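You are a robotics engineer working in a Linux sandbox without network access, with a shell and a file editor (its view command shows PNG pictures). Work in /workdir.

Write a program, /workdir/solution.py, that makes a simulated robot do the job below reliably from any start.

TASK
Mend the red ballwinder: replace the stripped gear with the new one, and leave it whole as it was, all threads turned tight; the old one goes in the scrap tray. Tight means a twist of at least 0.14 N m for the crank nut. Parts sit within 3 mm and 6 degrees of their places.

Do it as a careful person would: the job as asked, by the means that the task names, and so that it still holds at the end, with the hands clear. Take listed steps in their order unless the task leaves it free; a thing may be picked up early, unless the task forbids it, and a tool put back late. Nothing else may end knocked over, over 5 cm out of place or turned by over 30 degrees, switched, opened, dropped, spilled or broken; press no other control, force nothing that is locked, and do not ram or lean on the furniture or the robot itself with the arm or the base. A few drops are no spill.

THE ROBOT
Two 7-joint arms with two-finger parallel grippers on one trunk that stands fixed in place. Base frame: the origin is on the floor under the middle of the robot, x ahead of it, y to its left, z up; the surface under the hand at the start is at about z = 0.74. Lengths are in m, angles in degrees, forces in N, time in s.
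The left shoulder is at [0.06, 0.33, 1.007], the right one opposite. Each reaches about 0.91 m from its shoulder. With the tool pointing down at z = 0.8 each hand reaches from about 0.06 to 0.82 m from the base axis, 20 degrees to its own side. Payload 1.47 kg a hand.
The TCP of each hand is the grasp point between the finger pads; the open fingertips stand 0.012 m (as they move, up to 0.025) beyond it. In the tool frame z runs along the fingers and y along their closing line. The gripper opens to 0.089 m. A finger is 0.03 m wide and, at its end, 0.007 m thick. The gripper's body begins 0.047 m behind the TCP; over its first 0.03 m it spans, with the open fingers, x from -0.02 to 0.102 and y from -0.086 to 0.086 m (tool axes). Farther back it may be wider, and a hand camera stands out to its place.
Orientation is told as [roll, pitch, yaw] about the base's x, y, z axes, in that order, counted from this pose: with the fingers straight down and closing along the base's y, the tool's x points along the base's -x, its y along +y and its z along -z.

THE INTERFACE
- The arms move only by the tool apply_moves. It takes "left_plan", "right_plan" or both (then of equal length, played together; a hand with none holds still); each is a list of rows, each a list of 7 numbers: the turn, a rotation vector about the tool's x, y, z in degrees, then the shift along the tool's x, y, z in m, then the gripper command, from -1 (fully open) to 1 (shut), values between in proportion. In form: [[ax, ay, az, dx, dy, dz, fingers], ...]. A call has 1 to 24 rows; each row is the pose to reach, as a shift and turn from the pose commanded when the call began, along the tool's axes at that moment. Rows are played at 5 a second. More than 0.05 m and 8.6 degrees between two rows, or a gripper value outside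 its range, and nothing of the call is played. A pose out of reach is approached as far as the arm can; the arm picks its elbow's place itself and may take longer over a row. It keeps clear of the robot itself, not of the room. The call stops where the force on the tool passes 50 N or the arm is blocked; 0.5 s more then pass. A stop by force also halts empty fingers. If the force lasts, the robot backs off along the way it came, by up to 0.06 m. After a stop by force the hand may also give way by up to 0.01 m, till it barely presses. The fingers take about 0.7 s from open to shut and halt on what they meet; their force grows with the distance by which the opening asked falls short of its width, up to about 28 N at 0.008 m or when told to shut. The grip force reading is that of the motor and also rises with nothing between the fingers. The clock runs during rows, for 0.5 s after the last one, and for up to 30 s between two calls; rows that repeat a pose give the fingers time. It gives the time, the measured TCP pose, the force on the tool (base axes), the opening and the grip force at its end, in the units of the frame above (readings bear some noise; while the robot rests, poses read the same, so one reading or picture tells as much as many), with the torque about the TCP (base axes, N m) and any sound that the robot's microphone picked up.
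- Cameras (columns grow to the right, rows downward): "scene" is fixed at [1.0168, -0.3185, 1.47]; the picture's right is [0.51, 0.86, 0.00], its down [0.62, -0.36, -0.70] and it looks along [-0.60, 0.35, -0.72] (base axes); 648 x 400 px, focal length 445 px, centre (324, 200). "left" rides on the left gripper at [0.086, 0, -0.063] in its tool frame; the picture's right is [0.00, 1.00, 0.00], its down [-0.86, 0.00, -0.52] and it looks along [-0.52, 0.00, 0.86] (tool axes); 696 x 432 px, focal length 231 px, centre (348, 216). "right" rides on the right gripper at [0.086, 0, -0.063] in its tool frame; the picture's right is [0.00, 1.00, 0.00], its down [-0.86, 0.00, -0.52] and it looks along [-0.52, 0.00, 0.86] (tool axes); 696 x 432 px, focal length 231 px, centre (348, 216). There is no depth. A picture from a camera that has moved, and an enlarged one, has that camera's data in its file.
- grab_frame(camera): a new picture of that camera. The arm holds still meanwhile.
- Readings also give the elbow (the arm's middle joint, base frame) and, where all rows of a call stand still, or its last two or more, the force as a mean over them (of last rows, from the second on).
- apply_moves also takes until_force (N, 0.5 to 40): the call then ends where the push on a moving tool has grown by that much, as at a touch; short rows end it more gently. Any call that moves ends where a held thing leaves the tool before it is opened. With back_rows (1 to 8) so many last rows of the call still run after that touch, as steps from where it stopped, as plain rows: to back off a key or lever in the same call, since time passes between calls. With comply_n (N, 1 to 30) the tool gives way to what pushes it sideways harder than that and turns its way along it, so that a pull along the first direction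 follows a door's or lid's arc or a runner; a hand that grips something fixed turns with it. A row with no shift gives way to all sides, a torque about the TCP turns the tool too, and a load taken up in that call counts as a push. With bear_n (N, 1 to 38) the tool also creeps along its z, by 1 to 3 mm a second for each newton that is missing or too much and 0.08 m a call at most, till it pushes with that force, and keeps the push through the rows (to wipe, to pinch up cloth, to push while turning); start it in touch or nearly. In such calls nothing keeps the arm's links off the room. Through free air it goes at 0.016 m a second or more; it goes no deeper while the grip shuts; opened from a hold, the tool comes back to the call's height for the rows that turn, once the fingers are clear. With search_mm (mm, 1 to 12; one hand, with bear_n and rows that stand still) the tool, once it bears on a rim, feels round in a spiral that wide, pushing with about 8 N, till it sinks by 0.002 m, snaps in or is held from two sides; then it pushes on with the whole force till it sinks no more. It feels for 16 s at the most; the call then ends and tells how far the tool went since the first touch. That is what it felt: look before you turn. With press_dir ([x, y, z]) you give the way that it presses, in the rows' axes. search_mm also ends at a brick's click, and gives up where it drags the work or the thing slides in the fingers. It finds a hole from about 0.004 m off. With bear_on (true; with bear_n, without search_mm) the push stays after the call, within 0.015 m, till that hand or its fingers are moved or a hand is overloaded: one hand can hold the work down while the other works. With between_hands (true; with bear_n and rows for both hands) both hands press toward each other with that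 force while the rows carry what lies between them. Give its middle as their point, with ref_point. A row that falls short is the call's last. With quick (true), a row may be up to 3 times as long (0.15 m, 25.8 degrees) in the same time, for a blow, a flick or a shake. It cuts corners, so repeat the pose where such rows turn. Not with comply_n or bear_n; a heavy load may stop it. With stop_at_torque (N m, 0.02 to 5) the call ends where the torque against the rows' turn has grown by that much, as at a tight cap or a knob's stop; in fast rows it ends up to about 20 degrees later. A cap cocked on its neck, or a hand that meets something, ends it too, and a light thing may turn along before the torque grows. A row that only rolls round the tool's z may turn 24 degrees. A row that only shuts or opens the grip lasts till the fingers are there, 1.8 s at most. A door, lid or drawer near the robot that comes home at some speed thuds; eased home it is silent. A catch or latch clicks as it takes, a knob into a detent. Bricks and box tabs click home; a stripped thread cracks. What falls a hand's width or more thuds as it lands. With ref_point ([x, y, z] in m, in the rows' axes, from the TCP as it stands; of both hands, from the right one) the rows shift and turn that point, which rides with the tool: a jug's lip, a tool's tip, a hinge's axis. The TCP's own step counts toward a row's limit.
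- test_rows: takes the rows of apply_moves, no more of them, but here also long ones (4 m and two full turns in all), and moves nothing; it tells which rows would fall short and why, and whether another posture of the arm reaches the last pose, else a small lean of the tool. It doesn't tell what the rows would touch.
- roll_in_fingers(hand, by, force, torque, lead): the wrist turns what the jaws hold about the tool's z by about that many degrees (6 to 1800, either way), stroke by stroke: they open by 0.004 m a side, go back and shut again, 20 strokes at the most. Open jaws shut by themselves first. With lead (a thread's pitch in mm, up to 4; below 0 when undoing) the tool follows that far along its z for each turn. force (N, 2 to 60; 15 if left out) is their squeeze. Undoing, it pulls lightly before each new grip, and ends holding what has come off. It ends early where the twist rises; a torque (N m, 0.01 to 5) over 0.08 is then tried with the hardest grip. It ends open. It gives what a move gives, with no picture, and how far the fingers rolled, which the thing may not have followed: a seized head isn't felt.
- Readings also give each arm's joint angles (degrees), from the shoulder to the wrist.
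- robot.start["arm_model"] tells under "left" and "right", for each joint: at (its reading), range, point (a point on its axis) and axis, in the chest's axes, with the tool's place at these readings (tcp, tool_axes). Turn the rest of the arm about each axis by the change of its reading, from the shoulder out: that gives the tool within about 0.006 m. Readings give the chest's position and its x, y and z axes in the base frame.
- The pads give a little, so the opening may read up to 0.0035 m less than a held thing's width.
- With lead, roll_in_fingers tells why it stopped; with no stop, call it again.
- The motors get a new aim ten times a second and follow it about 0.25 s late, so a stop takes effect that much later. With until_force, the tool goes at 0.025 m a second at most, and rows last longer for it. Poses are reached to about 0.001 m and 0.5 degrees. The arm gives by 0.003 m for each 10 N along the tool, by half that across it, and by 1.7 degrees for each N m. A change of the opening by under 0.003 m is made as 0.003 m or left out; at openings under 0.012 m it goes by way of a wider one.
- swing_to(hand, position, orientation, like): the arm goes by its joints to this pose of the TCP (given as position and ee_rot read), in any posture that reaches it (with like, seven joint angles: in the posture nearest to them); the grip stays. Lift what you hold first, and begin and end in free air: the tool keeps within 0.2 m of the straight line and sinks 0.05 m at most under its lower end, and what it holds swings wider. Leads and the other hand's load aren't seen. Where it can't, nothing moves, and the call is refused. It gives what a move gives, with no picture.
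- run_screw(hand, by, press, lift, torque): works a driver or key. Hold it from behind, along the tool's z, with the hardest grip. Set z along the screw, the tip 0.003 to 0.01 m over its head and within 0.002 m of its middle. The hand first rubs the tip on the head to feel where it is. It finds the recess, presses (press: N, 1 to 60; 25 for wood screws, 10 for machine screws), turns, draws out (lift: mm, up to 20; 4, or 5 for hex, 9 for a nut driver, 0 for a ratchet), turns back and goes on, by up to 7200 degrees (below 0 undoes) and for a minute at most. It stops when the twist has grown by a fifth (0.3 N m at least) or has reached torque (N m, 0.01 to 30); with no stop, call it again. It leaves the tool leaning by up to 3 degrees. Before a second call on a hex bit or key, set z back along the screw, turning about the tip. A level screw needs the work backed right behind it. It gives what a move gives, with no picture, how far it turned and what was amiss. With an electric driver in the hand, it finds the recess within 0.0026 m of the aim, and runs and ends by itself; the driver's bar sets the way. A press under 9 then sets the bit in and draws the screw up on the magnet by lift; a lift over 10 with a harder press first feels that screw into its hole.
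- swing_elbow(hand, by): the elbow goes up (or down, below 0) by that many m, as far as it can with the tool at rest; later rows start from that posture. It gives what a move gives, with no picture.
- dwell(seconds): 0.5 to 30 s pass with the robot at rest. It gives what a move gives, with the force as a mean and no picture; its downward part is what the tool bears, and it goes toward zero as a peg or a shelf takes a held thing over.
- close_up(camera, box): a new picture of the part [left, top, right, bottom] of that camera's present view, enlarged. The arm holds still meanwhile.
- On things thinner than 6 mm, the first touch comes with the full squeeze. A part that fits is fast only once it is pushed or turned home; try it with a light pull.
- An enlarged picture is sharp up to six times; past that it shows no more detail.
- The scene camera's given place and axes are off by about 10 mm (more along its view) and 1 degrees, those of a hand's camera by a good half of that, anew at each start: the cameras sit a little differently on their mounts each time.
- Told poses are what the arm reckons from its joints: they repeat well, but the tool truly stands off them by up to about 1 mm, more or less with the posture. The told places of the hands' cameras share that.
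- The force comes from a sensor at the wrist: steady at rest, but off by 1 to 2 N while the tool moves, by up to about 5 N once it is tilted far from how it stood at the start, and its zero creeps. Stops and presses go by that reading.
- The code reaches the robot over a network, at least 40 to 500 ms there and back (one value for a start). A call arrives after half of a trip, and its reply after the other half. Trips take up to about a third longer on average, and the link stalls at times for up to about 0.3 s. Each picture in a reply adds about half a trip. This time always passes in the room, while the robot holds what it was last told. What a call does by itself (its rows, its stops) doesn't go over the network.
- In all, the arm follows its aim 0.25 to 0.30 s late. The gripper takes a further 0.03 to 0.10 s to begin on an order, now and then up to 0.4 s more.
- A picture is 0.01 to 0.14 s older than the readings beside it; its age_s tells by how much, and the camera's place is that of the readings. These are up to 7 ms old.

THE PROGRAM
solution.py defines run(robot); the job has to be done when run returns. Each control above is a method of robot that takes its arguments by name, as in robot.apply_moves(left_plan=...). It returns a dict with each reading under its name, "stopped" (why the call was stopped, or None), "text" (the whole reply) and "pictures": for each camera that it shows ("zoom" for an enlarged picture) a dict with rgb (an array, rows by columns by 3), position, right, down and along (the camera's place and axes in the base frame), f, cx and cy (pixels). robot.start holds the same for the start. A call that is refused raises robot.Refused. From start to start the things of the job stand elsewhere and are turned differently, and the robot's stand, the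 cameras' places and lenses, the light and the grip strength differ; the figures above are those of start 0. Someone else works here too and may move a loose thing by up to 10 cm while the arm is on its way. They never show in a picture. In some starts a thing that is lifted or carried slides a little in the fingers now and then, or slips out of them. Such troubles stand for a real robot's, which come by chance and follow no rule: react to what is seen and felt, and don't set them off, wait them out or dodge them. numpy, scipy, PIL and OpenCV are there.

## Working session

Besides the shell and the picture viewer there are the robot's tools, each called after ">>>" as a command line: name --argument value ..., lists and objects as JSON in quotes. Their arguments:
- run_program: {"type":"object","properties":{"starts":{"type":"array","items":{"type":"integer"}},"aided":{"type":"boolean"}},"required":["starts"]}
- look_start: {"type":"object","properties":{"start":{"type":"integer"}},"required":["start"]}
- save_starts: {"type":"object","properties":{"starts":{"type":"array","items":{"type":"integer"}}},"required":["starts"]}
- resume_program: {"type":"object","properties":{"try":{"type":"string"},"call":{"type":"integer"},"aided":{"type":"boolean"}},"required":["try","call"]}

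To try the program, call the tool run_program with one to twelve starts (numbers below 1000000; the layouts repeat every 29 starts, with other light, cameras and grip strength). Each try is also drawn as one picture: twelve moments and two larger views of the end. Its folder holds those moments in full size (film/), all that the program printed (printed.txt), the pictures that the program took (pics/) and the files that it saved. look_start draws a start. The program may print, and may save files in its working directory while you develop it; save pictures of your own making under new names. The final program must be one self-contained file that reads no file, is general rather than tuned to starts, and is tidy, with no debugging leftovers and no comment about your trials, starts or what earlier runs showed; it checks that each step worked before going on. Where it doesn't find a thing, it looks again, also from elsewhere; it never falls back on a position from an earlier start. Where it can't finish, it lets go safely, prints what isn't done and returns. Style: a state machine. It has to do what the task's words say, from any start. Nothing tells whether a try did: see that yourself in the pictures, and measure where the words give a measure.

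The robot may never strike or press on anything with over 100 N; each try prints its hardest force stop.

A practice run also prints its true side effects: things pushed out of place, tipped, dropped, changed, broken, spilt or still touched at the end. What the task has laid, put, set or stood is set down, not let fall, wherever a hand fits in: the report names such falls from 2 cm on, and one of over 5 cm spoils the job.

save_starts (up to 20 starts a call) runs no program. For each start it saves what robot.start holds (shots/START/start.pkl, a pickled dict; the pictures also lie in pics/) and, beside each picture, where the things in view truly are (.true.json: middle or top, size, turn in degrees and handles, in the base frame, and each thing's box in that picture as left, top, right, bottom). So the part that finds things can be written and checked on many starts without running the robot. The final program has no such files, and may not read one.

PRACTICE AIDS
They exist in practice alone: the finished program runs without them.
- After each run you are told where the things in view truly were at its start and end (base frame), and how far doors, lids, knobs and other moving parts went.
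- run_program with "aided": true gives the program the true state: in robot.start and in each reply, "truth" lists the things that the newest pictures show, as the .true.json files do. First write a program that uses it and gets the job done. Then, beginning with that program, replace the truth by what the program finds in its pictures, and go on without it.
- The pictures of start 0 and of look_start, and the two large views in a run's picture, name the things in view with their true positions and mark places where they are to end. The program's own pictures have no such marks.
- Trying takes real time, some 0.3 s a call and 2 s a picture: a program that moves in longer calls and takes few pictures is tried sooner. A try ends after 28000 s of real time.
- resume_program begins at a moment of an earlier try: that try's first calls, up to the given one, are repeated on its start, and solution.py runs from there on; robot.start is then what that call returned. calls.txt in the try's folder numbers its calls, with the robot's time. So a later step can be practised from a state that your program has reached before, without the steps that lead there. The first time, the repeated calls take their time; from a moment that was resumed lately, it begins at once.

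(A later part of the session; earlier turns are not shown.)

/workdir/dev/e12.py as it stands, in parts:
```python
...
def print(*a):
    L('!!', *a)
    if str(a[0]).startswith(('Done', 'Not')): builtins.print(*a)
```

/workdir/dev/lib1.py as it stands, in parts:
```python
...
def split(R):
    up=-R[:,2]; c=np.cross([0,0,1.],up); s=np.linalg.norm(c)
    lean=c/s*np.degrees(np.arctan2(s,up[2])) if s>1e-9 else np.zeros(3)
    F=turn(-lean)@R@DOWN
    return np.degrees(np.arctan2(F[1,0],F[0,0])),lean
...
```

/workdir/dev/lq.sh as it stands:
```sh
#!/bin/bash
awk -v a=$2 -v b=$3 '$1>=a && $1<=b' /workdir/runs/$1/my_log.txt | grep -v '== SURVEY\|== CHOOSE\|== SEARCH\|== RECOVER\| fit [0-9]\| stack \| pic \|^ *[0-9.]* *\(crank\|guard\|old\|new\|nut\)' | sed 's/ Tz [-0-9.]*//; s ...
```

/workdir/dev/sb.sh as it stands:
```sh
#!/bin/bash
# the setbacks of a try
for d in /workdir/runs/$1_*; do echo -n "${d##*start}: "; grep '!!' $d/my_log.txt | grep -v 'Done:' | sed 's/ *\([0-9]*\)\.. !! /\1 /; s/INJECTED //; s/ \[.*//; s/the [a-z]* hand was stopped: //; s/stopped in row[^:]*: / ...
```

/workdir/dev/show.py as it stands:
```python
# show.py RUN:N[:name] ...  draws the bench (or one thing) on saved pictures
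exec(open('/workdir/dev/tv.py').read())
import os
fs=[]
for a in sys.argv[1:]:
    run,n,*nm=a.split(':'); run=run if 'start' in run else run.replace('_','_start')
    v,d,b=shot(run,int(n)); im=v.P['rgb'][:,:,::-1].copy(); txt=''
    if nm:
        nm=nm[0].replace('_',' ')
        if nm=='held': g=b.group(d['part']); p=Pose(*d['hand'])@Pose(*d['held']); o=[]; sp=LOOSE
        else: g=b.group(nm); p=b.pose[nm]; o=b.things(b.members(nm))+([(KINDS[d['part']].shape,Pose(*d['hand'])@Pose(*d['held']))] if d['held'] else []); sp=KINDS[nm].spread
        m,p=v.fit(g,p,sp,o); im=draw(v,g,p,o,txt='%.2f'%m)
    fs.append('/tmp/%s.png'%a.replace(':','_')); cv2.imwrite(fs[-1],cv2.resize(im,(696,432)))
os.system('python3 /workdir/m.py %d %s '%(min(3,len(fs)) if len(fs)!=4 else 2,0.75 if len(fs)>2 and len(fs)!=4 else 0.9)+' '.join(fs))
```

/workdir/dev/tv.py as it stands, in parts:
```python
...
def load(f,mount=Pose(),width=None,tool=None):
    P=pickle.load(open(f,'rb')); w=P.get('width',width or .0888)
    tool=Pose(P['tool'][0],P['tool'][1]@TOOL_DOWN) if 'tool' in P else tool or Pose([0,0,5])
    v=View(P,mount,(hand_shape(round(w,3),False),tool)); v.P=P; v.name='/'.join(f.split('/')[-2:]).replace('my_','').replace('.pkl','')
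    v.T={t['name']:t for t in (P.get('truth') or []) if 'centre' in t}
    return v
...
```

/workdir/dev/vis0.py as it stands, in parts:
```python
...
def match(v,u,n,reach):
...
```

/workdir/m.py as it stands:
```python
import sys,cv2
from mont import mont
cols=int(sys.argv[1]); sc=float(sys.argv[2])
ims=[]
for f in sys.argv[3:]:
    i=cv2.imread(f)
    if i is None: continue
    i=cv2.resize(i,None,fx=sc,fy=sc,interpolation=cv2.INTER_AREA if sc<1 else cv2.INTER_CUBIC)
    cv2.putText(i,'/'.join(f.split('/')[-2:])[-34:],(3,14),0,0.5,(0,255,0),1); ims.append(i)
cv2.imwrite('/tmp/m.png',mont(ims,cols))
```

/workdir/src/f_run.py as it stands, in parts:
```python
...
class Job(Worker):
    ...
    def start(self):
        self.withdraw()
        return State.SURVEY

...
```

>>> run_program --starts '[2,5,13,14,15,17,18,19,20,21,22,23]' --aided true

```text
start 2: the program ran to its end; ended at 1116 s after 382 calls; force stops 0; side effects: none; picture: runs/021_start2/film.png
truly, at the start (base frame, m): ballwinder base middle [0.609, -0.048, 0.798], turned 66.0 degrees; new gear middle [0.638, 0.236, 0.765], turned 111.0 degrees; gear guard middle [0.595, -0.08, 0.78], turned 66.0 degrees; ballwinder crank middle [0.608, -0.097, 0.81], turned 66.0 degrees; crank nut middle [0.591, -0.089, 0.81], turned 66.0 degrees; stripped gear middle [0.591, -0.089, 0.779], turned 66.0 degrees; scrap tray top [0.633, -0.278, 0.744], turned 99.0 degrees; scrap tray middle [0.633, -0.278, 0.75], turned 99.0 degrees
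truly, at the end (base frame, m): ballwinder base middle [0.609, -0.048, 0.798], turned 66.0 degrees; new gear middle [0.59, -0.089, 0.779], turned 66.0 degrees; gear guard middle [0.595, -0.08, 0.78], turned 66.0 degrees; ballwinder crank middle [0.608, -0.097, 0.81], turned 64.0 degrees; crank nut middle [0.591, -0.089, 0.81], turned -132.0 degrees; stripped gear middle [0.632, -0.278, 0.76], turned 50.0 degrees; scrap tray top [0.633, -0.278, 0.744], turned 99.0 degrees; scrap tray middle [0.633, -0.278, 0.75], turned 99.0 degrees; small yellow t-shirt middle [0.635, -0.472, 0.751], its own corners (two of the hem, then the upper outer ends) [[0.612, -0.363, 0.754], [0.688, -0.366, 0.748], [0.703, -0.445, 0.749], [0.572, -0.441, 0.751]], the middle of its top edge [0.635, -0.362, 0.75], 27% lying open; repair board middle [0.632, 0.202, 0.751], turned 87.0 degrees
Done: the new gear is in, the nut is tight and the old gear is in the tray.

start 5: the program ran to its end; ended at 894 s after 335 calls; force stops 0; side effects: none; picture: runs/021_start5/film.png
truly, at the start (base frame, m): ballwinder base middle [0.643, 0.015, 0.798], turned 103.0 degrees; new gear middle [0.679, 0.217, 0.765], turned 33.0 degrees; gear guard middle [0.651, -0.019, 0.78], turned 103.0 degrees; ballwinder crank middle [0.672, -0.024, 0.81], turned 103.0 degrees; crank nut middle [0.653, -0.029, 0.81], turned 103.0 degrees; stripped gear middle [0.653, -0.028, 0.779], turned 103.0 degrees; scrap tray top [0.771, -0.252, 0.744], turned 102.0 degrees
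truly, at the end (base frame, m): ballwinder base middle [0.643, 0.015, 0.798], turned 103.0 degrees; new gear middle [0.653, -0.029, 0.779], turned 43.0 degrees; gear guard middle [0.65, -0.019, 0.78], turned 103.0 degrees; ballwinder crank middle [0.671, -0.025, 0.81], turned 102.0 degrees; crank nut middle [0.653, -0.029, 0.81], turned -116.0 degrees; stripped gear middle [0.761, -0.252, 0.76], turned 83.0 degrees; scrap tray top [0.771, -0.252, 0.744], turned 102.0 degrees
Done: the new gear is in, the nut is tight and the old gear is in the tray.

start 13: the program ran to its end; ended at 947 s after 379 calls; force stops 0; side effects: none; picture: runs/021_start13/film.png
truly, at the start (base frame, m): ballwinder base middle [0.69, 0.076, 0.798], turned 60.0 degrees; new gear middle [0.574, 0.3, 0.765], turned -118.0 degrees; gear guard middle [0.672, 0.045, 0.78], turned 60.0 degrees; ballwinder crank middle [0.684, 0.027, 0.81], turned 60.0 degrees; crank nut middle [0.667, 0.036, 0.81], turned 60.0 degrees; scrap tray top [0.72, -0.198, 0.744], turned 78.0 degrees; scrap tray middle [0.72, -0.198, 0.75], turned 78.0 degrees
truly, at the end (base frame, m): ballwinder base middle [0.689, 0.076, 0.798], turned 60.0 degrees; new gear middle [0.667, 0.037, 0.779], turned -120.0 degrees; gear guard middle [0.672, 0.045, 0.78], turned 60.0 degrees; ballwinder crank middle [0.683, 0.027, 0.81], turned 59.0 degrees; crank nut middle [0.667, 0.037, 0.81], turned -15.0 degrees; stripped gear middle [0.719, -0.2, 0.76], turned 30.0 degrees; scrap tray top [0.72, -0.198, 0.744], turned 78.0 degrees; repair board middle [0.632, 0.274, 0.751], turned 106.0 degrees
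Done: the new gear is in, the nut is tight and the old gear is in the tray.

start 14: the program ran to its end; ended at 1126 s after 461 calls; force stops 0; side effects: none; picture: runs/021_start14/film.png
truly, at the start (base frame, m): ballwinder base middle [0.623, 0.103, 0.798], turned 83.0 degrees; new gear middle [0.578, 0.311, 0.762], turned -83.0 degrees; gear guard middle [0.619, 0.068, 0.78], turned 83.0 degrees; ballwinder crank middle [0.637, 0.056, 0.81], turned 83.0 degrees; crank nut middle [0.618, 0.058, 0.81], turned 83.0 degrees; stripped gear middle [0.618, 0.058, 0.779], turned 83.0 degrees; scrap tray top [0.688, -0.1, 0.744], turned 77.0 degrees
truly, at the end (base frame, m): ballwinder base middle [0.622, 0.102, 0.798], turned 83.0 degrees; new gear middle [0.616, 0.058, 0.779], turned -98.0 degrees; gear guard middle [0.618, 0.067, 0.78], turned 82.0 degrees; ballwinder crank middle [0.635, 0.055, 0.81], turned 81.0 degrees; crank nut middle [0.617, 0.058, 0.81], turned 176.0 degrees; stripped gear middle [0.687, -0.099, 0.76], turned 62.0 degrees; scrap tray top [0.688, -0.1, 0.744], turned 77.0 degrees; repair board middle [0.655, 0.294, 0.751], turned 106.0 degrees
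Done: the new gear is in, the nut is tight and the old gear is in the tray.

start 15: the program ran to its end; ended at 995 s after 336 calls; force stops 0; side effects: none; picture: runs/021_start15/film.png
truly, at the start (base frame, m): ballwinder base middle [0.612, 0.003, 0.798], turned 58.0 degrees; new gear middle [0.627, 0.281, 0.765], turned -145.0 degrees; gear guard middle [0.593, -0.027, 0.78], turned 58.0 degrees; ballwinder crank middle [0.604, -0.045, 0.81], turned 58.0 degrees; crank nut middle [0.588, -0.035, 0.81], turned 58.0 degrees; stripped gear middle [0.588, -0.035, 0.779], turned 58.0 degrees; scrap tray top [0.687, -0.219, 0.744], turned 81.0 degrees; repair board middle [0.64, 0.247, 0.751], turned 96.0 degrees
truly, at the end (base frame, m): ballwinder base middle [0.611, 0.003, 0.798], turned 57.0 degrees; new gear middle [0.587, -0.034, 0.779], turned 118.0 degrees; gear guard middle [0.592, -0.027, 0.78], turned 58.0 degrees; ballwinder crank middle [0.603, -0.045, 0.81], turned 56.0 degrees; crank nut middle [0.587, -0.035, 0.81], turned 177.0 degrees; stripped gear middle [0.69, -0.221, 0.76], turned 38.0 degrees; scrap tray top [0.687, -0.219, 0.744], turned 81.0 degrees; repair board middle [0.64, 0.247, 0.751], turned 96.0 degrees; small yellow t-shirt middle [0.664, -0.425, 0.751], its own corners (two of the hem, then the upper outer ends) [[0.636, -0.316, 0.754], [0.712, -0.316, 0.748], [0.731, -0.395, 0.749], [0.599, -0.396, 0.751]], the middle of its top edge [0.659, -0.314, 0.75], 27% lying open
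Done: the new gear is in, the nut is tight and the old gear is in the tray.

start 17: the program ran to its end; ended at 966 s after 358 calls; force stops 0; side effects: none; picture: runs/021_start17/film.png
truly, at the start (base frame, m): ballwinder base middle [0.638, 0.027, 0.798], turned -108.0 degrees; new gear middle [0.737, -0.269, 0.765], turned -159.0 degrees; gear guard middle [0.649, 0.061, 0.78], turned -108.0 degrees; ballwinder crank middle [0.634, 0.076, 0.81], turned -108.0 degrees; crank nut middle [0.652, 0.07, 0.81], turned -108.0 degrees; scrap tray top [0.689, 0.234, 0.744], turned -80.0 degrees; scrap tray middle [0.689, 0.234, 0.75], turned -80.0 degrees; small yellow t-shirt middle [0.63, 0.44, 0.751], its own corners (two of the hem, then the upper outer ends) [[0.671, 0.335, 0.754], [0.596, 0.326, 0.748], [0.568, 0.402, 0.749], [0.698, 0.419, 0.751]], the middle of its top edge [0.649, 0.33, 0.75], 27% lying open
truly, at the end (base frame, m): ballwinder base middle [0.638, 0.028, 0.798], turned -108.0 degrees; new gear middle [0.653, 0.07, 0.779], turned -113.0 degrees; gear guard middle [0.649, 0.062, 0.78], turned -108.0 degrees; ballwinder crank middle [0.635, 0.078, 0.81], turned -115.0 degrees; crank nut middle [0.652, 0.071, 0.81], turned 142.0 degrees; stripped gear middle [0.688, 0.233, 0.76], turned -89.0 degrees; scrap tray top [0.689, 0.234, 0.744], turned -80.0 degrees; bead organiser red lid middle [0.319, -0.545, 0.786], turned to -0.0 degrees (shut 0.0, open 110.0); bead organiser orange lid middle [0.279, -0.55, 0.786], turned to -0.0 degrees (shut 0.0, open 110.0); bead organiser yellow lid middle [0.24, -0.554, 0.786], turned to -0.0 degrees (shut 0.0, open 110.0); bead organiser green lid middle [0.2, -0.559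, 0.786], turned to -0.0 degrees (shut 0.0, open 110.0); bead organiser middle [0.22, -0.559, 0.772], turned -173.0 degrees; bead organiser blue lid middle [0.161, -0.564, 0.786], turned to -0.0 degrees (shut 0.0, open 110.0); small yellow t-shirt middle [0.63, 0.44, 0.751], its own corners (two of the hem, then the upper outer ends) [[0.671, 0.335, 0.754], [0.596, 0.326, 0.748], [0.568, 0.402, 0.749], [0.698, 0.419, 0.751]], the middle of its top edge [0.649, 0.33, 0.75], 27% lying open; bead organiser purple lid middle [0.121, -0.568, 0.786], turned to -0.0 degrees (shut 0.0, open 110.0)
truly, parts that move: bead organiser red lid turns from 0 (shut) to 110 (open) degrees: -0 at the start, -0 to -0 on the way, -0 at the end; bead organiser orange lid turns from 0 (shut) to 110 (open) degrees: -0 at the start, -0 to -0 on the way, -0 at the end; bead organiser yellow lid turns from 0 (shut) to 110 (open) degrees: -0 at the start, -0 to -0 on the way, -0 at the end; bead organiser green lid turns from 0 (shut) to 110 (open) degrees: -0 at the start, -0 to -0 on the way, -0 at the end; bead organiser blue lid turns from 0 (shut) to 110 (open) degrees: -0 at the start, -0 to -0 on the way, -0 at the end; bead organiser purple lid turns from 0 (shut) to 110 (open) degrees: -0 at the start, -0 to -0 on the way, -0 at the end
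Done: the new gear is in, the nut is tight and the old gear is in the tray.

start 18: the program ran to its end; ended at 1050 s after 407 calls; force stops 1, the hardest at 55 N; side effects: none; picture: runs/021_start18/film.png
truly, at the start (base frame, m): ballwinder base middle [0.576, 0.027, 0.798], turned 75.0 degrees; new gear middle [0.613, 0.23, 0.765], turned -10.0 degrees; gear guard middle [0.567, -0.007, 0.78], turned 75.0 degrees; ballwinder crank middle [0.583, -0.022, 0.81], turned 75.0 degrees; crank nut middle [0.565, -0.017, 0.81], turned 75.0 degrees; stripped gear middle [0.565, -0.017, 0.779], turned 75.0 degrees; scrap tray top [0.691, -0.218, 0.744], turned 102.0 degrees; scrap tray middle [0.691, -0.218, 0.75], turned 102.0 degrees; repair board middle [0.656, 0.235, 0.751], turned 95.0 degrees
truly, at the end (base frame, m): ballwinder base middle [0.574, 0.026, 0.798], turned 74.0 degrees; new gear middle [0.561, -0.017, 0.779], turned -46.0 degrees; gear guard middle [0.564, -0.009, 0.78], turned 74.0 degrees; ballwinder crank middle [0.579, -0.023, 0.81], turned 72.0 degrees; crank nut middle [0.561, -0.017, 0.81], turned -157.0 degrees; stripped gear middle [0.694, -0.217, 0.76], turned 43.0 degrees; scrap tray top [0.691, -0.218, 0.744], turned 102.0 degrees; repair board middle [0.656, 0.235, 0.751], turned 95.0 degrees
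Done: the new gear is in, the nut is tight and the old gear is in the tray.

start 19: the program ran to its end; ended at 1182 s after 538 calls; force stops 0; side effects: none; picture: runs/021_start19/film.png
truly, at the start (base frame, m): ballwinder base middle [0.694, -0.054, 0.798], turned -8.0 degrees; new gear middle [0.687, 0.155, 0.765], turned 138.0 degrees; gear guard middle [0.659, -0.049, 0.78], turned -8.0 degrees; ballwinder crank middle [0.647, -0.067, 0.81], turned -8.0 degrees; crank nut middle [0.65, -0.048, 0.81], turned -8.0 degrees; scrap tray top [0.644, -0.279, 0.744], turned 101.0 degrees; scrap tray middle [0.644, -0.279, 0.75], turned 101.0 degrees; repair board middle [0.64, 0.152, 0.751], turned 73.0 degrees
truly, at the end (base frame, m): ballwinder base middle [0.693, -0.056, 0.798], turned -6.0 degrees; new gear middle [0.649, -0.051, 0.779], turned 114.0 degrees; gear guard middle [0.658, -0.052, 0.78], turned -6.0 degrees; ballwinder crank middle [0.646, -0.07, 0.81], turned -7.0 degrees; crank nut middle [0.562, -0.026, 0.747], turned 103.0 degrees; stripped gear middle [0.644, -0.278, 0.76], turned -28.0 degrees; scrap tray top [0.644, -0.279, 0.744], turned 101.0 degrees; repair board middle [0.64, 0.152, 0.751], turned 73.0 degrees; scrap tray middle [0.644, -0.279, 0.75], turned 101.0 degrees
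Not done: the nut isn't fitted; the nut isn't tight

start 20: the program ran to its end; ended at 473 s after 133 calls; force stops 0; side effects: none; picture: runs/021_start20/film.png
truly, at the start (base frame, m): ballwinder base middle [0.525, 0.001, 0.798], turned 81.0 degrees; new gear middle [0.698, 0.235, 0.764], turned -77.0 degrees; gear guard middle [0.519, -0.034, 0.78], turned 81.0 degrees; ballwinder crank middle [0.536, -0.047, 0.81], turned 81.0 degrees; crank nut middle [0.517, -0.044, 0.81], turned 81.0 degrees; stripped gear middle [0.517, -0.044, 0.779], turned 81.0 degrees; scrap tray top [0.639, -0.198, 0.744], turned 82.0 degrees; repair board middle [0.638, 0.247, 0.751], turned 81.0 degrees; scrap tray middle [0.639, -0.198, 0.75], turned 82.0 degrees
truly, at the end (base frame, m): ballwinder base middle [0.524, 0.0, 0.798], turned 80.0 degrees; new gear middle [0.698, 0.235, 0.764], turned -77.0 degrees; gear guard middle [0.519, -0.034, 0.78], turned 80.0 degrees; ballwinder crank middle [0.537, -0.047, 0.81], turned 80.0 degrees; crank nut middle [0.377, -0.014, 0.747], turned -14.0 degrees; scrap tray top [0.639, -0.198, 0.744], turned 82.0 degrees; scrap tray middle [0.639, -0.198, 0.75], turned 82.0 degrees; repair board middle [0.638, 0.247, 0.751], turned 81.0 degrees; small yellow t-shirt middle [0.66, -0.436, 0.751], its own corners (two of the hem, then the upper outer ends) [[0.633, -0.327, 0.754], [0.708, -0.328, 0.748], [0.727, -0.406, 0.749], [0.595, -0.407, 0.751]], the middle of its top edge [0.656, -0.325, 0.75], 27% lying open
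Not done: the new gear isn't fitted; the nut isn't fitted; the nut isn't tight; the old gear isn't in the tray

start 21: the program ran to its end; ended at 970 s after 338 calls; force stops 0; side effects: none; picture: runs/021_start21/film.png
truly, at the start (base frame, m): ballwinder base middle [0.678, 0.01, 0.798], turned 63.0 degrees; new gear middle [0.648, 0.241, 0.765], turned -97.0 degrees; gear guard middle [0.662, -0.022, 0.78], turned 63.0 degrees; ballwinder crank middle [0.674, -0.039, 0.81], turned 63.0 degrees; crank nut middle [0.657, -0.03, 0.81], turned 63.0 degrees; scrap tray top [0.611, -0.211, 0.744], turned 82.0 degrees; scrap tray middle [0.611, -0.211, 0.75], turned 82.0 degrees
truly, at the end (base frame, m): ballwinder base middle [0.678, 0.01, 0.798], turned 63.0 degrees; new gear middle [0.657, -0.03, 0.779], turned -117.0 degrees; gear guard middle [0.662, -0.022, 0.78], turned 63.0 degrees; ballwinder crank middle [0.674, -0.039, 0.81], turned 61.0 degrees; crank nut middle [0.657, -0.03, 0.81], turned -98.0 degrees; stripped gear middle [0.61, -0.211, 0.76], turned 41.0 degrees; scrap tray top [0.611, -0.211, 0.744], turned 82.0 degrees; repair board middle [0.6, 0.24, 0.751], turned 71.0 degrees; small yellow t-shirt middle [0.645, -0.458, 0.751], its own corners (two of the hem, then the upper outer ends) [[0.615, -0.35, 0.754], [0.691, -0.349, 0.748], [0.712, -0.427, 0.749], [0.58, -0.431, 0.751]], the middle of its top edge [0.638, -0.347, 0.75], 27% lying open; scrap tray middle [0.611, -0.211, 0.75], turned 82.0 degrees
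Done: the new gear is in, the nut is tight and the old gear is in the tray.

start 22: the program ran to its end; ended at 1064 s after 422 calls; force stops 0; side effects: none; picture: runs/021_start22/film.png
truly, at the start (base frame, m): ballwinder base middle [0.603, -0.064, 0.798], turned 48.0 degrees; new gear middle [0.727, 0.128, 0.765], turned -134.0 degrees; gear guard middle [0.58, -0.09, 0.78], turned 48.0 degrees; ballwinder crank middle [0.588, -0.11, 0.81], turned 48.0 degrees; crank nut middle [0.574, -0.097, 0.81], turned 48.0 degrees; stripped gear middle [0.574, -0.097, 0.779], turned 48.0 degrees; scrap tray top [0.74, -0.258, 0.744], turned 90.0 degrees
truly, at the end (base frame, m): ballwinder base middle [0.603, -0.064, 0.798], turned 48.0 degrees; new gear middle [0.573, -0.097, 0.779], turned 169.0 degrees; gear guard middle [0.58, -0.091, 0.78], turned 48.0 degrees; ballwinder crank middle [0.587, -0.11, 0.81], turned 47.0 degrees; crank nut middle [0.573, -0.098, 0.81], turned -27.0 degrees; stripped gear middle [0.74, -0.257, 0.76], turned 31.0 degrees; scrap tray top [0.74, -0.258, 0.744], turned 90.0 degrees
Done: the new gear is in, the nut is tight and the old gear is in the tray.

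start 23: the program ran to its end; ended at 1093 s after 386 calls; force stops 0; side effects: none; picture: runs/021_start23/film.png
truly, at the start (base frame, m): ballwinder base middle [0.588, 0.096, 0.798], turned 8.0 degrees; new gear middle [0.746, 0.302, 0.765], turned 155.0 degrees; gear guard middle [0.553, 0.091, 0.78], turned 8.0 degrees; ballwinder crank middle [0.546, 0.071, 0.81], turned 8.0 degrees; crank nut middle [0.543, 0.09, 0.81], turned 8.0 degrees; scrap tray top [0.688, -0.223, 0.744], turned 88.0 degrees; repair board middle [0.7, 0.263, 0.751], turned 78.0 degrees
truly, at the end (base frame, m): ballwinder base middle [0.587, 0.097, 0.798], turned 8.0 degrees; new gear middle [0.543, 0.091, 0.779], turned 128.0 degrees; gear guard middle [0.553, 0.092, 0.78], turned 8.0 degrees; ballwinder crank middle [0.545, 0.072, 0.81], turned 7.0 degrees; crank nut middle [0.543, 0.091, 0.81], turned 153.0 degrees; stripped gear middle [0.689, -0.222, 0.76], turned -32.0 degrees; scrap tray top [0.688, -0.223, 0.744], turned 88.0 degrees; small yellow t-shirt middle [0.677, -0.425, 0.751], its own corners (two of the hem, then the upper outer ends) [[0.657, -0.315, 0.754], [0.732, -0.32, 0.748], [0.745, -0.4, 0.749], [0.614, -0.392, 0.751]], the middle of its top edge [0.679, -0.314, 0.75], 27% lying open
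Done: the new gear is in, the nut is tight and the old gear is in the tray.
```

```bash
cd /workdir && dev/sb.sh 021 520; echo; dev/lq.sh 021_start20 395 474 160 | tail -45
```

```text
13: 436 DROP old gear;437 PUT_DOWN: left;503 DROP new gear;504 FIT: left;573 DROP guard;574 FIT: left;585 DRAG guard;644 DRAG crank;710 DRAG nut;
14: 393 DROP crank;395 PUT_DOWN: left;406 DRAG crank;433 DRAG_OUT: crank gone;475 DROP crank;476 PUT_DOWN: left;651 DRAG guard;722 DROP crank;723 FIT: left;850 DRAG nut;
15: 691 DRAG nut;754 DROP nut;756 FIT: left hand met something on its way down;
17: 343 DROP nut;344 PUT_DOWN: left;394 DROP crank;395 PUT_DOWN: left;424 DROP guard;426 PUT_DOWN: left;561 DRAG guard;630 DRAG crank;701 DRAG nut;
18: 435 PICK: old gear slipped out of fingers;438 DROP old gear;439 RECOVER: apply_moves was refused: row 1 steps farther than a row can; nothing moved;552 PICK: guard gone;563 DRAG guard;600 DROP guard;601 FIT: left;671 DROP crank;672 FIT: left;725 DRAG crank;746 DRAG_OUT: fingertips missed crank;792 DRAG nut;
19: 408 DROP crank;410 PUT_DOWN: left;423 DRAG crank;614 DRAG guard;699 FIT: winder gone;17x 712 PICK: winder gone;966 DROP guard;968 FIT: left;980 DRAG guard;1118 DRAG nut;1176 DROP nut;1177 FIT: left;1177 Not done: nut isn't fitted; nut isn't tight;1181 GIVE_UP: nut slipped out of fingers;
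2: 332 DROP nut;334 PUT_DOWN: left;348 DRAG nut;413 DROP nut;415 PUT_DOWN: nut slipped out of fingers;476 PUT_DOWN: nut gone;514 DROP crank;516 PUT_DOWN: left;565 DRAG crank;
20: 290 DROP nut;291 PUT_DOWN: left;304 DRAG nut;375 PUT_DOWN: nut gone;390 PICK: hand fell short;2x 391 RECOVER: hand fell short;2x 395 PICK: hand fell short;402 RECOVER: hand fell short;408 PICK: hand fell short;409 RECOVER: hand fell short;416 PICK: hand fell short;417 RECOVER: hand fell short;425 PICK: hand fell short;426 RECOVER: hand fell short;435 PICK: hand fell short;436 RECOVER: hand fell short;3x 446 PICK: hand fell short;2x 469 RECOVER: hand fell short;471 Not done: new gear isn't fitted; nut isn't fitted; 
21: 316 DROP nut;317 PUT_DOWN: left;332 DRAG nut;403 PUT_DOWN: nut gone;573 DROP new gear;575 FIT: left;630 DRAG guard;689 DRAG crank;
22: 468 PICK: old gear slipped out of fingers;540 DROP new gear;542 FIT: left;663 DROP crank;665 FIT: left;676 DRAG crank;726 DROP crank;728 FIT: left;818 DRAG nut;
23: 349 DROP nut;351 PUT_DOWN: left;385 DROP crank;386 PUT_DOWN: left;434 DRAG crank;461 DRAG_OUT: crank gone;693 DRAG guard;732 DROP guard;734 FIT: left;746 DRAG guard;852 DRAG nut;
5: 329 DROP nut;330 PUT_DOWN: left;359 DROP crank;361 PUT_DOWN: left;373 DRAG crank;606 DROP crank;607 FIT: left;653 DRAG nut;

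 408.9 apply l 8 [492.2 -36.5 884.1] yaw 152.9 (-1.2 -0.4) w 88.8 F [0.5,0.6,-0.1] 
 408.9 !! PICK: the left hand was stopped: the hand fell short
 409.8 apply l 3 [491.4 -35.1 896.1] yaw 153.0 (-1.3 -0.4) w 88.8 F [0.1,0.5,-0.3] 
 409.8 !! RECOVER: the left hand was stopped: the hand fell short
 409.8 == PICK crank ['old gear','guard','crank']
 409.8 grip left [564.0 -52.8 835.2] yaw -144.7 (4.3 0.8) held [35.5 -31.8 -49.7] yaw -135.0 (0.0 -6.0) w 0.017 -> table left 0
 416.6 apply l 12 [493.2 -35.3 883.9] yaw 155.4 (-1.0 -0.8) w 88.8 F [0.3,0.5,-0.1] 
 416.6 !! PICK: the left hand was stopped: the hand fell short
 417.6 apply l 3 [492.0 -34.3 895.5] yaw 155.4 (-1.0 -0.8) w 88.8 F [0.2,0.5,-0.1] 
 417.6 !! RECOVER: the left hand was stopped: the hand fell short
 417.6 == PICK crank ['old gear','guard','crank']
 417.6 grip left [536.0 -47.0 806.4] yaw 80.5 (0.9 5.7) held [0.0 18.3 -21.6] yaw 0.0 (0.0 0.0) w 0.069 -> table left 0
 425.5 apply l 14 [496.2 -34.8 878.6] yaw 147.4 (-1.4 -0.4) w 88.8 F [0.3,0.4,-0.1] 
 425.5 !! PICK: the left hand was stopped: the hand fell short
 426.7 apply l 3 [495.8 -33.2 900.2] yaw 147.3 (-1.9 -1.1) w 88.8 F [0.1,0.5,-0.1] 
 426.7 !! RECOVER: the left hand was stopped: the hand fell short
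 426.7 == PICK crank ['old gear','guard','crank']
 426.7 grip left [565.4 -51.8 835.2] yaw 80.5 (0.9 5.7) held [0.0 45.0 -53.2] yaw 0.0 (0.0 0.0) w 0.017 -> table left 0
 435.8 apply l 13 [499.5 -33.1 884.5] yaw 143.4 (-1.9 -0.8) w 88.8 F [0.3,0.5,-0.1] 
 435.8 !! PICK: the left hand was stopped: the hand fell short
 436.7 apply l 3 [498.6 -32.1 895.2] yaw 143.5 (-2.0 -1.0) w 88.8 F [0.5,0.5,-0.1] 
 436.7 !! RECOVER: the left hand was stopped: the hand fell short
 436.7 == PICK crank ['old gear','guard','crank']
 436.7 grip left [564.0 -52.8 835.2] yaw 35.3 (4.3 0.8) held [-35.5 31.8 -49.7] yaw 45.0 (-0.0 6.0) w 0.017 -> table left 0
 446.2 apply l 18 [500.9 -32.7 886.4] yaw 139.0 (-2.2 -1.0) w 88.8 F [0.2,0.5,0.0] 
 446.2 !! PICK: the left hand was stopped: the hand fell short
 447.4 apply l 3 [499.5 -30.6 907.3] yaw 139.1 (-2.7 -1.4) w 88.8 F [0.4,0.5,-0.1] 
 447.4 == PICK crank ['old gear','guard','crank']
 447.4 grip left [565.4 -51.8 835.2] yaw -99.5 (0.9 5.7) held [0.0 -45.0 -53.2] yaw -180.0 (0.0 0.0) w 0.017 -> table left 0
 457.5 apply l 20 [505.7 -31.2 882.8] yaw 150.7 (-2.5 -1.4) w 88.8 F [0.4,0.4,-0.1] 
 457.5 !! PICK: the left hand was stopped: the hand fell short
 458.9 apply l 3 [503.2 -28.9 911.7] yaw 150.6 (-3.0 -1.9) w 88.8 F [0.3,0.4,-0.2] 
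 458.9 == PICK crank ['old gear','guard','crank']
 458.9 grip left [535.8 -48.0 806.3] yaw -99.8 (6.8 4.7) held [1.1 -18.3 -21.5] yaw -180.0 (0.0 -6.0) w 0.069 -> table left 0
 468.6 apply l 19 [505.4 -31.2 855.8] yaw 158.3 (-1.7 -0.9) w 88.8 F [0.3,0.0,0.2] 
 468.6 !! PICK: the left hand was stopped: the hand fell short
 469.9 apply l 5 [504.4 -28.9 875.7] yaw 158.3 (-2.1 -1.2) w 88.8 F [0.3,0.6,-0.1] 
 469.9 !! RECOVER: the left hand was stopped: the hand fell short
 471.1 apply l 4 [502.3 -27.4 895.1] yaw 158.3 (-2.2 -1.3) w 88.8 F [0.3,0.5,-0.2] 
 471.1 !! RECOVER: the left hand was stopped: the hand fell short
 471.1 == GIVE_UP crank ['old gear','guard','crank']
 471.1 !! Not done: the new gear isn't fitted; the nut isn't fitted; the nut isn't tight; the old gear isn't in the tray
 473.1 apply l 8 [500.1 -24.1 893.8] yaw 158.0 (-1.3 -1.2) w 88.8 F [0.5,0.7,-0.4] 
 473.1 !! GIVE_UP: the left hand was stopped: the hand fell short
 473.1 end
```

```bash
cd /workdir && dev/lq.sh 021_start20 352 403 190 's/ F \[[^]]*\]//'; python3 - <<'EOF'
import pickle
s=pickle.load(open('/workdir/shots/20/start.pkl','rb'))
for side in ('left','right'): print([j['range'] for j in s['arm_model'][side]['joints']] if 'joints' in s['arm_model'][side] else s['arm_model'][side])
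EOF
```

```text
 355.0 apply l 1 [415.6 -24.8 795.4] yaw 0.1 (-0.2 -30.2) w 38.0 q [59,16,-11,132,-62,21,-73] 
 357.6 apply l 10 {'uf': 5} [430.5 -24.4 768.9] yaw 0.1 (-0.1 -30.2) w 38.0 q [60,22,-15,129,-65,17,-70] 
 358.4 apply l 1 [429.8 -25.2 770.0] yaw 0.1 (-0.2 -30.1) w 38.0 q [60,22,-15,129,-65,17,-70] 
 359.2 apply l 1 [430.7 -24.5 771.1] yaw 0.1 (-0.2 -30.1) w 38.0 q [60,22,-15,129,-65,17,-70] 
 359.9 apply l 1 [429.9 -25.2 770.1] yaw 0.0 (-0.3 -30.2) w 38.0 q [60,22,-15,129,-65,17,-70] 
 360.7 apply l 1 [430.0 -25.1 770.2] yaw 0.1 (-0.2 -30.1) w 38.0 q [60,22,-15,129,-65,17,-70] 
 361.7 apply l 1 [429.9 -25.1 770.2] yaw 0.1 (-0.2 -30.2) w 25.5 q [60,22,-15,129,-65,17,-70] 
 363.5 apply l 6 {'uf': 10} [429.7 -24.9 790.8] yaw 0.1 (-0.2 -30.1) w 25.5 q [59,18,-13,130,-61,19,-75] 
 363.5 held True nut [-4.2 -0.1 -14.3] yaw -179.2 (1.1 -149.9)
 363.5 == PUT_DOWN nut ['old gear','guard','crank']
 368.9 apply l 21 [388.4 -19.8 786.1] yaw 120.0 (-47.7 -27.6) w 25.5 q [-41,58,68,141,-169,25,103] 
 368.9 held True nut [-4.2 0.5 -14.5] yaw 179.7 (-0.3 -149.5)
 370.7 apply l 5 {'uf': 4} [388.2 -19.9 772.1] yaw 120.0 (-47.6 -27.6) w 25.5 q [-41,63,66,140,-169,27,99] 
 373.0 apply l 15 {'uf': 3} [388.3 -19.6 766.9] yaw 120.0 (-47.6 -27.5) w 25.5 q [-40,64,65,140,-170,27,99] STOP 8
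 373.9 apply l 1 [388.3 -19.6 766.9] yaw 120.0 (-47.6 -27.5) w 38.4 q [-40,64,65,140,-170,27,99] 
 375.5 apply l 5 [367.3 16.0 794.9] yaw 119.9 (-47.6 -27.5) w 38.4 q [-53,62,71,148,-167,25,94] 
 375.5 recognise 032 nut () 0.000 [395.0 -32.2 762.0] yaw -60.1 (81.9 47.1)
 375.5 !! PUT_DOWN: the nut isn't where it was
 379.8 apply l 11 [359.1 30.9 909.5] yaw 119.9 (-47.6 -27.5) w 38.4 q [-73,47,97,152,-141,11,87] 
 383.0 apply l 13 [393.9 -31.2 959.3] yaw 133.0 (-0.1 -0.1) w 38.4 q [-103,-47,119,70,-139,-83,154] 
 384.2 apply l 1 [394.2 -31.2 959.8] yaw 133.0 (-0.1 -0.1) w 88.8 q [-103,-47,119,70,-139,-83,154] 
 384.2 recognise 034 nut (False,) 0.771 [378.4 -14.5 740.0] yaw -0.0 (0.0 0.0)
 384.2 == PICK crank ['old gear','guard','crank']
 384.2 grip left [518.7 -44.0 814.7] yaw 170.5 (0.9 5.7) held [0.0 0.0 -28.1] yaw -90.0 (0.0 0.0) w 0.032 -> table left 0
 390.8 apply l 14 [468.4 -38.2 878.9] yaw 154.6 (0.5 3.1) w 88.8 q [-123,-72,110,38,-116,-94,175] 
 390.8 !! PICK: the left hand was stopped: the hand fell short
 391.8 apply l 3 [468.1 -37.7 888.6] yaw 154.5 (0.1 2.7) w 88.8 q [-122,-71,110,39,-116,-94,174] 
 391.8 !! RECOVER: the left hand was stopped: the hand fell short
 392.8 apply l 3 [467.4 -36.1 898.0] yaw 154.6 (0.1 2.7) w 88.8 q [-123,-70,109,39,-116,-95,175] 
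 392.8 !! RECOVER: the left hand was stopped: the hand fell short
 392.8 == PICK crank ['old gear','guard','crank']
 392.8 grip right [518.7 -44.0 814.7] yaw -9.5 (0.9 5.7) held [0.0 0.0 -28.1] yaw 90.0 (0.0 0.0) w 0.032 -> table left 0
 395.0 apply l 8 [466.2 -34.6 938.4] yaw 153.8 (-0.1 -0.4) w 88.8 q [-121,-65,113,40,-123,-94,175] 
 395.0 !! PICK: the left hand was stopped: the hand fell short
 395.0 == PICK crank ['old gear','guard','crank']
 395.0 grip left [563.7 -51.5 835.3] yaw 170.5 (-0.1 -0.2) held [48.6 0.0 -48.3] yaw -90.0 (0.0 -6.0) w 0.017 -> table left 0
 401.2 apply l 11 [484.2 -37.2 884.9] yaw 156.8 (-0.5 -0.3) w 88.8 q [-122,-74,101,39,-108,-94,175] 
 401.2 !! PICK: the left hand was stopped: the hand fell short
 402.2 apply l 3 [483.2 -36.1 894.8] yaw 156.8 (-0.6 -0.3) w 88.8 q [-122,-73,100,39,-108,-95,175] 
 402.2 !! RECOVER: the left hand was stopped: the hand fell short
 402.2 == PICK crank ['old gear','guard','crank']
 402.2 grip left [564.4 -50.4 835.2] yaw 125.7 (-4.0 2.2) held [35.5 31.8 -49.7] yaw -45.0 (0.0 -6.0) w 0.017 -> table left 0
{'at': [30.81, -20.01, -9.7, 125.38, -3.36, 74.44, -157.14], 'range': [[-175.0, 175.0], [-116.0, 118.0], [-175.0, 175.0], [-3.0, 181.0], [-175.0, 175.0], [-95.0, 178.0], [-175.0, 175.0]], 'point': [[0.06, 0.33, 0.0], [0.06, 0.33, 0.0], [-0.0261, 0.3813, 0.2753], [0.0202, 0.364, 0.293], [0.3457, 0.2335, 0.2754], [0.3457, 0.2335, 0.2754], [0.4158, 0.2043, 0.1783]], 'axis': [[0.0, 0.0, -1.0], [0.5122, 0.8589, 0.0], [0.2939, -0.1752, -0.9396], [0.3688, 0.9277, -0.0577], [-0.8891, 0.3702, 0.2691], [0.384, 0.9233, -0.0013], [0.0012, 0.0009, 1.0]], 'slides': [False, False, False, False, False, False, False], 'tcp': [0.4156, 0.2041, 0.0285], 'tool_axes': [[-1.0, -0.0049, 0.0012], [-0.0049, 1.0, -0.0009], [-0.0012, -0.0009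, -1.0]]}
{'at': [57.42, -22.79, -19.37, 116.35, -7.42, 85.38, -139.91], 'range': [[-175.0, 175.0], [-116.0, 118.0], [-175.0, 175.0], [-3.0, 181.0], [-175.0, 175.0], [-95.0, 178.0], [-175.0, 175.0]], 'point': [[0.06, -0.33, 0.0], [0.06, -0.33, 0.0], [-0.0011, -0.4256, 0.2701], [0.0381, -0.3965, 0.2893], [0.3106, -0.1804, 0.3379], [0.3106, -0.1804, 0.3379], [0.3687, -0.1316, 0.2408]], 'axis': [[0.0, 0.0, 1.0], [-0.8426, 0.5385, 0.0], [-0.2086, -0.3264, 0.9219], [-0.6303, 0.7657, 0.1285], [0.7627, 0.6415, -0.0817], [-0.6437, 0.7653, -0.0002], [-0.0008, -0.0009, -1.0]], 'slides': [False, False, False, False, False, False, False], 'tcp': [0.3686, -0.1317, 0.091], 'tool_axes': [[-1.0, 0.0004, 0.0008], [0.0004, 1.0, -0.0009], [-0.0008, -0.0009, -1.0]]}
```

```bash
cd /workdir && cat > dev/t28.py <<'EOF'
import re,glob,sys,numpy as np
for f in sorted(sum([glob.glob('/workdir/runs/%s_*/my_log.txt'%r) for r in sys.argv[1:]],[])):
    out=[];last=None; lean=0
    for l in open(f):
        m=re.match(r'\s*([\d.]+)\s+(apply|swing|roll_) (.) .*?\[([-\d. ]+)\] yaw ([-\d.]+) lean \(([-\d. ]+)\).* q \[([^\]]*)\]',l)
        if not m: continue
        q=[int(x) for x in m[7].split(',')]; t=np.hypot(*map(float,m[6].split()))
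        s=('T' if t<20 else 'L') if abs(q[4])>100 else 'l' if t>45 else ''
        if s!=last and s: out.append('%s%s@%s'%(s,m[3],m[1][:-2])+(str(q) if s=='T' else ''))
        last=s
    if out: print(f.split('/')[3],' '.join(out))
EOF
python3 dev/t28.py 017 020 021; grep -n ' 38[0-9]\.' runs/021_start20/calls.txt | cut -c1-120; dev/lq.sh 021_start19 672 760 170 | grep -v apply
```

```text
020_start0 lr@403
020_start1 Ll@538
020_start12 Ll@563 ll@608 ll@651
020_start2 lr@417
020_start4 Lr@441
020_start7 Ll@367 lr@606
021_start14 Ll@513 lr@795
021_start19 lr@474
021_start2 lr@411 lr@467
021_start20 Ll@368 Tl@383[-103, -47, 119, 70, -139, -83, 154] Tl@471[-126, -74, 98, 35, -104, -95, 176]
021_start21 Ll@396
021_start22 ll@726 lr@767
021_start23 ll@535
021_start5 lr@423
108:108 383.0 s apply_moves
109:109 384.2 s apply_moves
110:110 384.3 s grab_frame
111:111 388.1 s close_up
 699.5 recognise 083 winder () 0.465 [647.7 -47.2 739.8] yaw -6.2 (0.0 0.0)
 699.5 !! FIT: the winder isn't where it was
 706.1 recognise 085 winder (False,) 0.521 [647.6 -47.4 739.5] yaw -6.1 (-0.0 0.0)
 706.1 == PICK guard ['new gear','guard']
 706.1 grip right [657.1 -51.4 799.3] yaw -6.6 (-0.3 -0.6) held [-10.0 0.0 -24.0] yaw 0.0 (0.0 0.0) w 0.054 -> winder left 0
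 712.9 recognise 086 winder () 0.473 [647.8 -47.3 739.9] yaw -6.2 (0.0 0.0)
 712.9 !! PICK: the winder isn't where it was
 719.5 recognise 088 winder (False,) 0.518 [647.6 -47.3 739.7] yaw -6.1 (-0.0 0.0)
 719.5 == PICK guard ['new gear','guard']
 719.5 grip right [657.1 -51.3 799.4] yaw -6.6 (-0.3 -0.6) held [-10.0 0.0 -24.0] yaw 0.0 (0.0 0.0) w 0.054 -> winder left 0
 726.3 recognise 089 winder () 0.475 [647.7 -47.5 739.9] yaw -6.2 (0.0 0.0)
 726.3 !! PICK: the winder isn't where it was
 733.2 recognise 091 winder (False,) 0.518 [647.6 -47.3 739.5] yaw -6.1 (0.0 0.0)
 733.2 == PICK guard ['new gear','guard']
 733.2 grip right [657.0 -51.3 799.2] yaw -6.6 (-0.3 -0.6) held [-10.0 0.0 -24.0] yaw 0.0 (0.0 0.0) w 0.054 -> winder left 0
 740.2 recognise 092 winder () 0.473 [647.8 -47.3 739.7] yaw -6.2 (0.0 0.0)
 740.2 !! PICK: the winder isn't where it was
 747.0 recognise 094 winder (False,) 0.538 [647.8 -47.2 739.4] yaw -6.1 (0.0 0.0)
 747.0 == PICK guard ['new gear','guard']
 747.0 grip right [657.3 -51.2 799.1] yaw -6.6 (-0.3 -0.6) held [-10.0 0.0 -24.0] yaw 0.0 (0.0 0.0) w 0.054 -> winder left 0
 753.8 recognise 095 winder () 0.472 [647.8 -47.3 739.9] yaw -6.2 (0.0 0.0)
 753.8 !! PICK: the winder isn't where it was
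```

```bash
cd /workdir && awk '$1>=655 && $1<=700' runs/021_start19/my_log.txt | grep -v ' fit \| pic ' | sed 's/ q \[[^]]*\]//; s/   */ /g; s/ Tz [-0-9.]*//' | cut -c1-170; python3 dev/show.py 021_19:83:winder 021_19:85; python3 - <<'EOF'
import pickle
d=pickle.load(open('/workdir/runs/021_start19/my_083.pkl','rb'))
for t in d['truth']: print({k:v for k,v in t.items() if k in('name','centre','yaw','tilt')})
EOF
```

```text
 655.8 apply r 1 [497.2 -99.2 764.3] yaw -27.8 lean (0.1 0.0) w 66.0 F [-0.4, 0.4, 0.6] 
 657.6 apply r 1 [497.1 -99.4 764.2] yaw -27.8 lean (0.1 -0.0) w 53.9 F [-0.5, 0.6, 0.6] 
 659.4 apply r 6 {'until_force': 10} [496.5 -97.9 786.6] yaw -27.8 lean (0.1 0.0) w 53.9 F [-0.3, 0.4, 0.0] 
 659.4 held True guard [-9.6 -0.3 -24.6] yaw -0.2 lean (-0.1 -0.1)
 659.4 == CHOOSE guard ['new gear'] real 1531 cpu 83
 659.4 == FIT guard ['new gear'] real 1531 cpu 83
 665.3 apply r 24 [665.9 13.0 840.0] yaw -7.7 lean (0.3 0.4) w 53.9 F [-0.3, 0.5, 0.0] 
 666.2 apply r 1 [665.8 12.7 849.2] yaw -7.8 lean (0.3 0.5) w 53.9 F [-0.6, 0.5, 0.0] 
 666.2 recognise 081 winder () 0.803 [649.0 -47.5 739.5] yaw -7.8 lean (0.0 0.0)
 666.2 stack True [648.9 -47.5 739.5] yaw -7.8 lean (0.0 0.0)
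 666.2 new gear [0.0 0.0 0.0] yaw -0.3 lean (0.0 0.0) True
 669.1 apply r 9 [657.7 -46.5 849.2] yaw -7.8 lean (0.3 0.4) w 53.9 F [-0.4, 0.4, 0.1] 
 669.1 held True guard [-9.8 -0.4 -24.6] yaw -0.3 lean (-0.2 0.0)
 670.7 apply r 3 [657.8 -46.5 849.0] yaw -7.3 lean (0.2 0.4) w 53.9 F [-0.3, 0.5, 0.1] 
 672.2 apply r 4 {'until_force': 4} [657.5 -46.5 839.8] yaw -7.3 lean (0.3 0.5) w 53.9 F [-0.4, 0.3, 0.2] 
 673.6 apply r 4 {'until_force': 4} [657.7 -46.5 831.1] yaw -7.3 lean (0.3 0.5) w 53.9 F [-0.3, 0.5, 0.2] 
 675.1 apply r 4 {'until_force': 4} [658.6 -47.0 822.1] yaw -7.3 lean (0.2 0.4) w 53.9 F [-0.3, 0.5, 0.0] 
 676.5 apply r 4 {'until_force': 4} [658.9 -47.8 813.0] yaw -7.3 lean (0.2 0.4) w 53.9 F [-0.3, 0.5, 0.0] 
 677.9 apply r 4 {'until_force': 4} [659.3 -48.3 809.1] yaw -7.3 lean (0.3 0.5) w 53.9 F [-0.5, 0.0, 0.1] stopped in row 4 (right hand): the force on the tool changed by 
 695.8 apply r 3 {'bear_n': 5, 'search_mm': 2, 'press_dir': [-0.008726535498373935, -0.0034905185019137946, 0.9999558309539395]} [658.1 -51.4 799.8] yaw -8.0 lean (-0.1 -
 697.6 apply r 1 [657.6 -51.3 799.8] yaw -7.8 lean (-0.2 -0.8) w 66.4 F [-0.4, 0.4, 0.3] 
 699.5 apply r 6 [655.8 -49.6 846.4] yaw -9.3 lean (0.1 -0.3) w 66.4 F [-0.6, 0.1, 0.0] 
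 699.5 recognise 083 winder () 0.465 [647.7 -47.2 739.8] yaw -6.2 lean (0.0 0.0)
 699.5 !! FIT: the winder isn't where it was
 699.5 == RECOVER guard ['new gear', 'guard'] real 1656 cpu 84
{'name': 'ballwinder base', 'centre': [0.693, -0.055, 0.798], 'yaw': -6.0, 'tilt': 0}
{'name': 'new gear', 'centre': [0.649, -0.051, 0.779], 'yaw': 113.0, 'tilt': 0}
{'name': 'gear guard', 'centre': [0.658, -0.052, 0.78], 'yaw': -7.0, 'tilt': 0}
{'name': 'ballwinder crank', 'centre': [0.514, 0.063, 0.764], 'yaw': -169.0, 'tilt': 13}
{'name': 'crank nut', 'centre': [0.52, -0.022, 0.747], 'yaw': 49.0, 'tilt': 0}
{'name': 'stripped gear', 'centre': [0.644, -0.278, 0.76], 'yaw': -28.0, 'tilt': 0}
{'name': 'scrap tray', 'yaw': 101.0}
{'name': 'repair board', 'centre': [0.64, 0.152, 0.751], 'yaw': 73.0, 'tilt': 0}
{'name': 'scrap tray', 'centre': [0.644, -0.279, 0.75], 'yaw': 101.0, 'tilt': 0}
```

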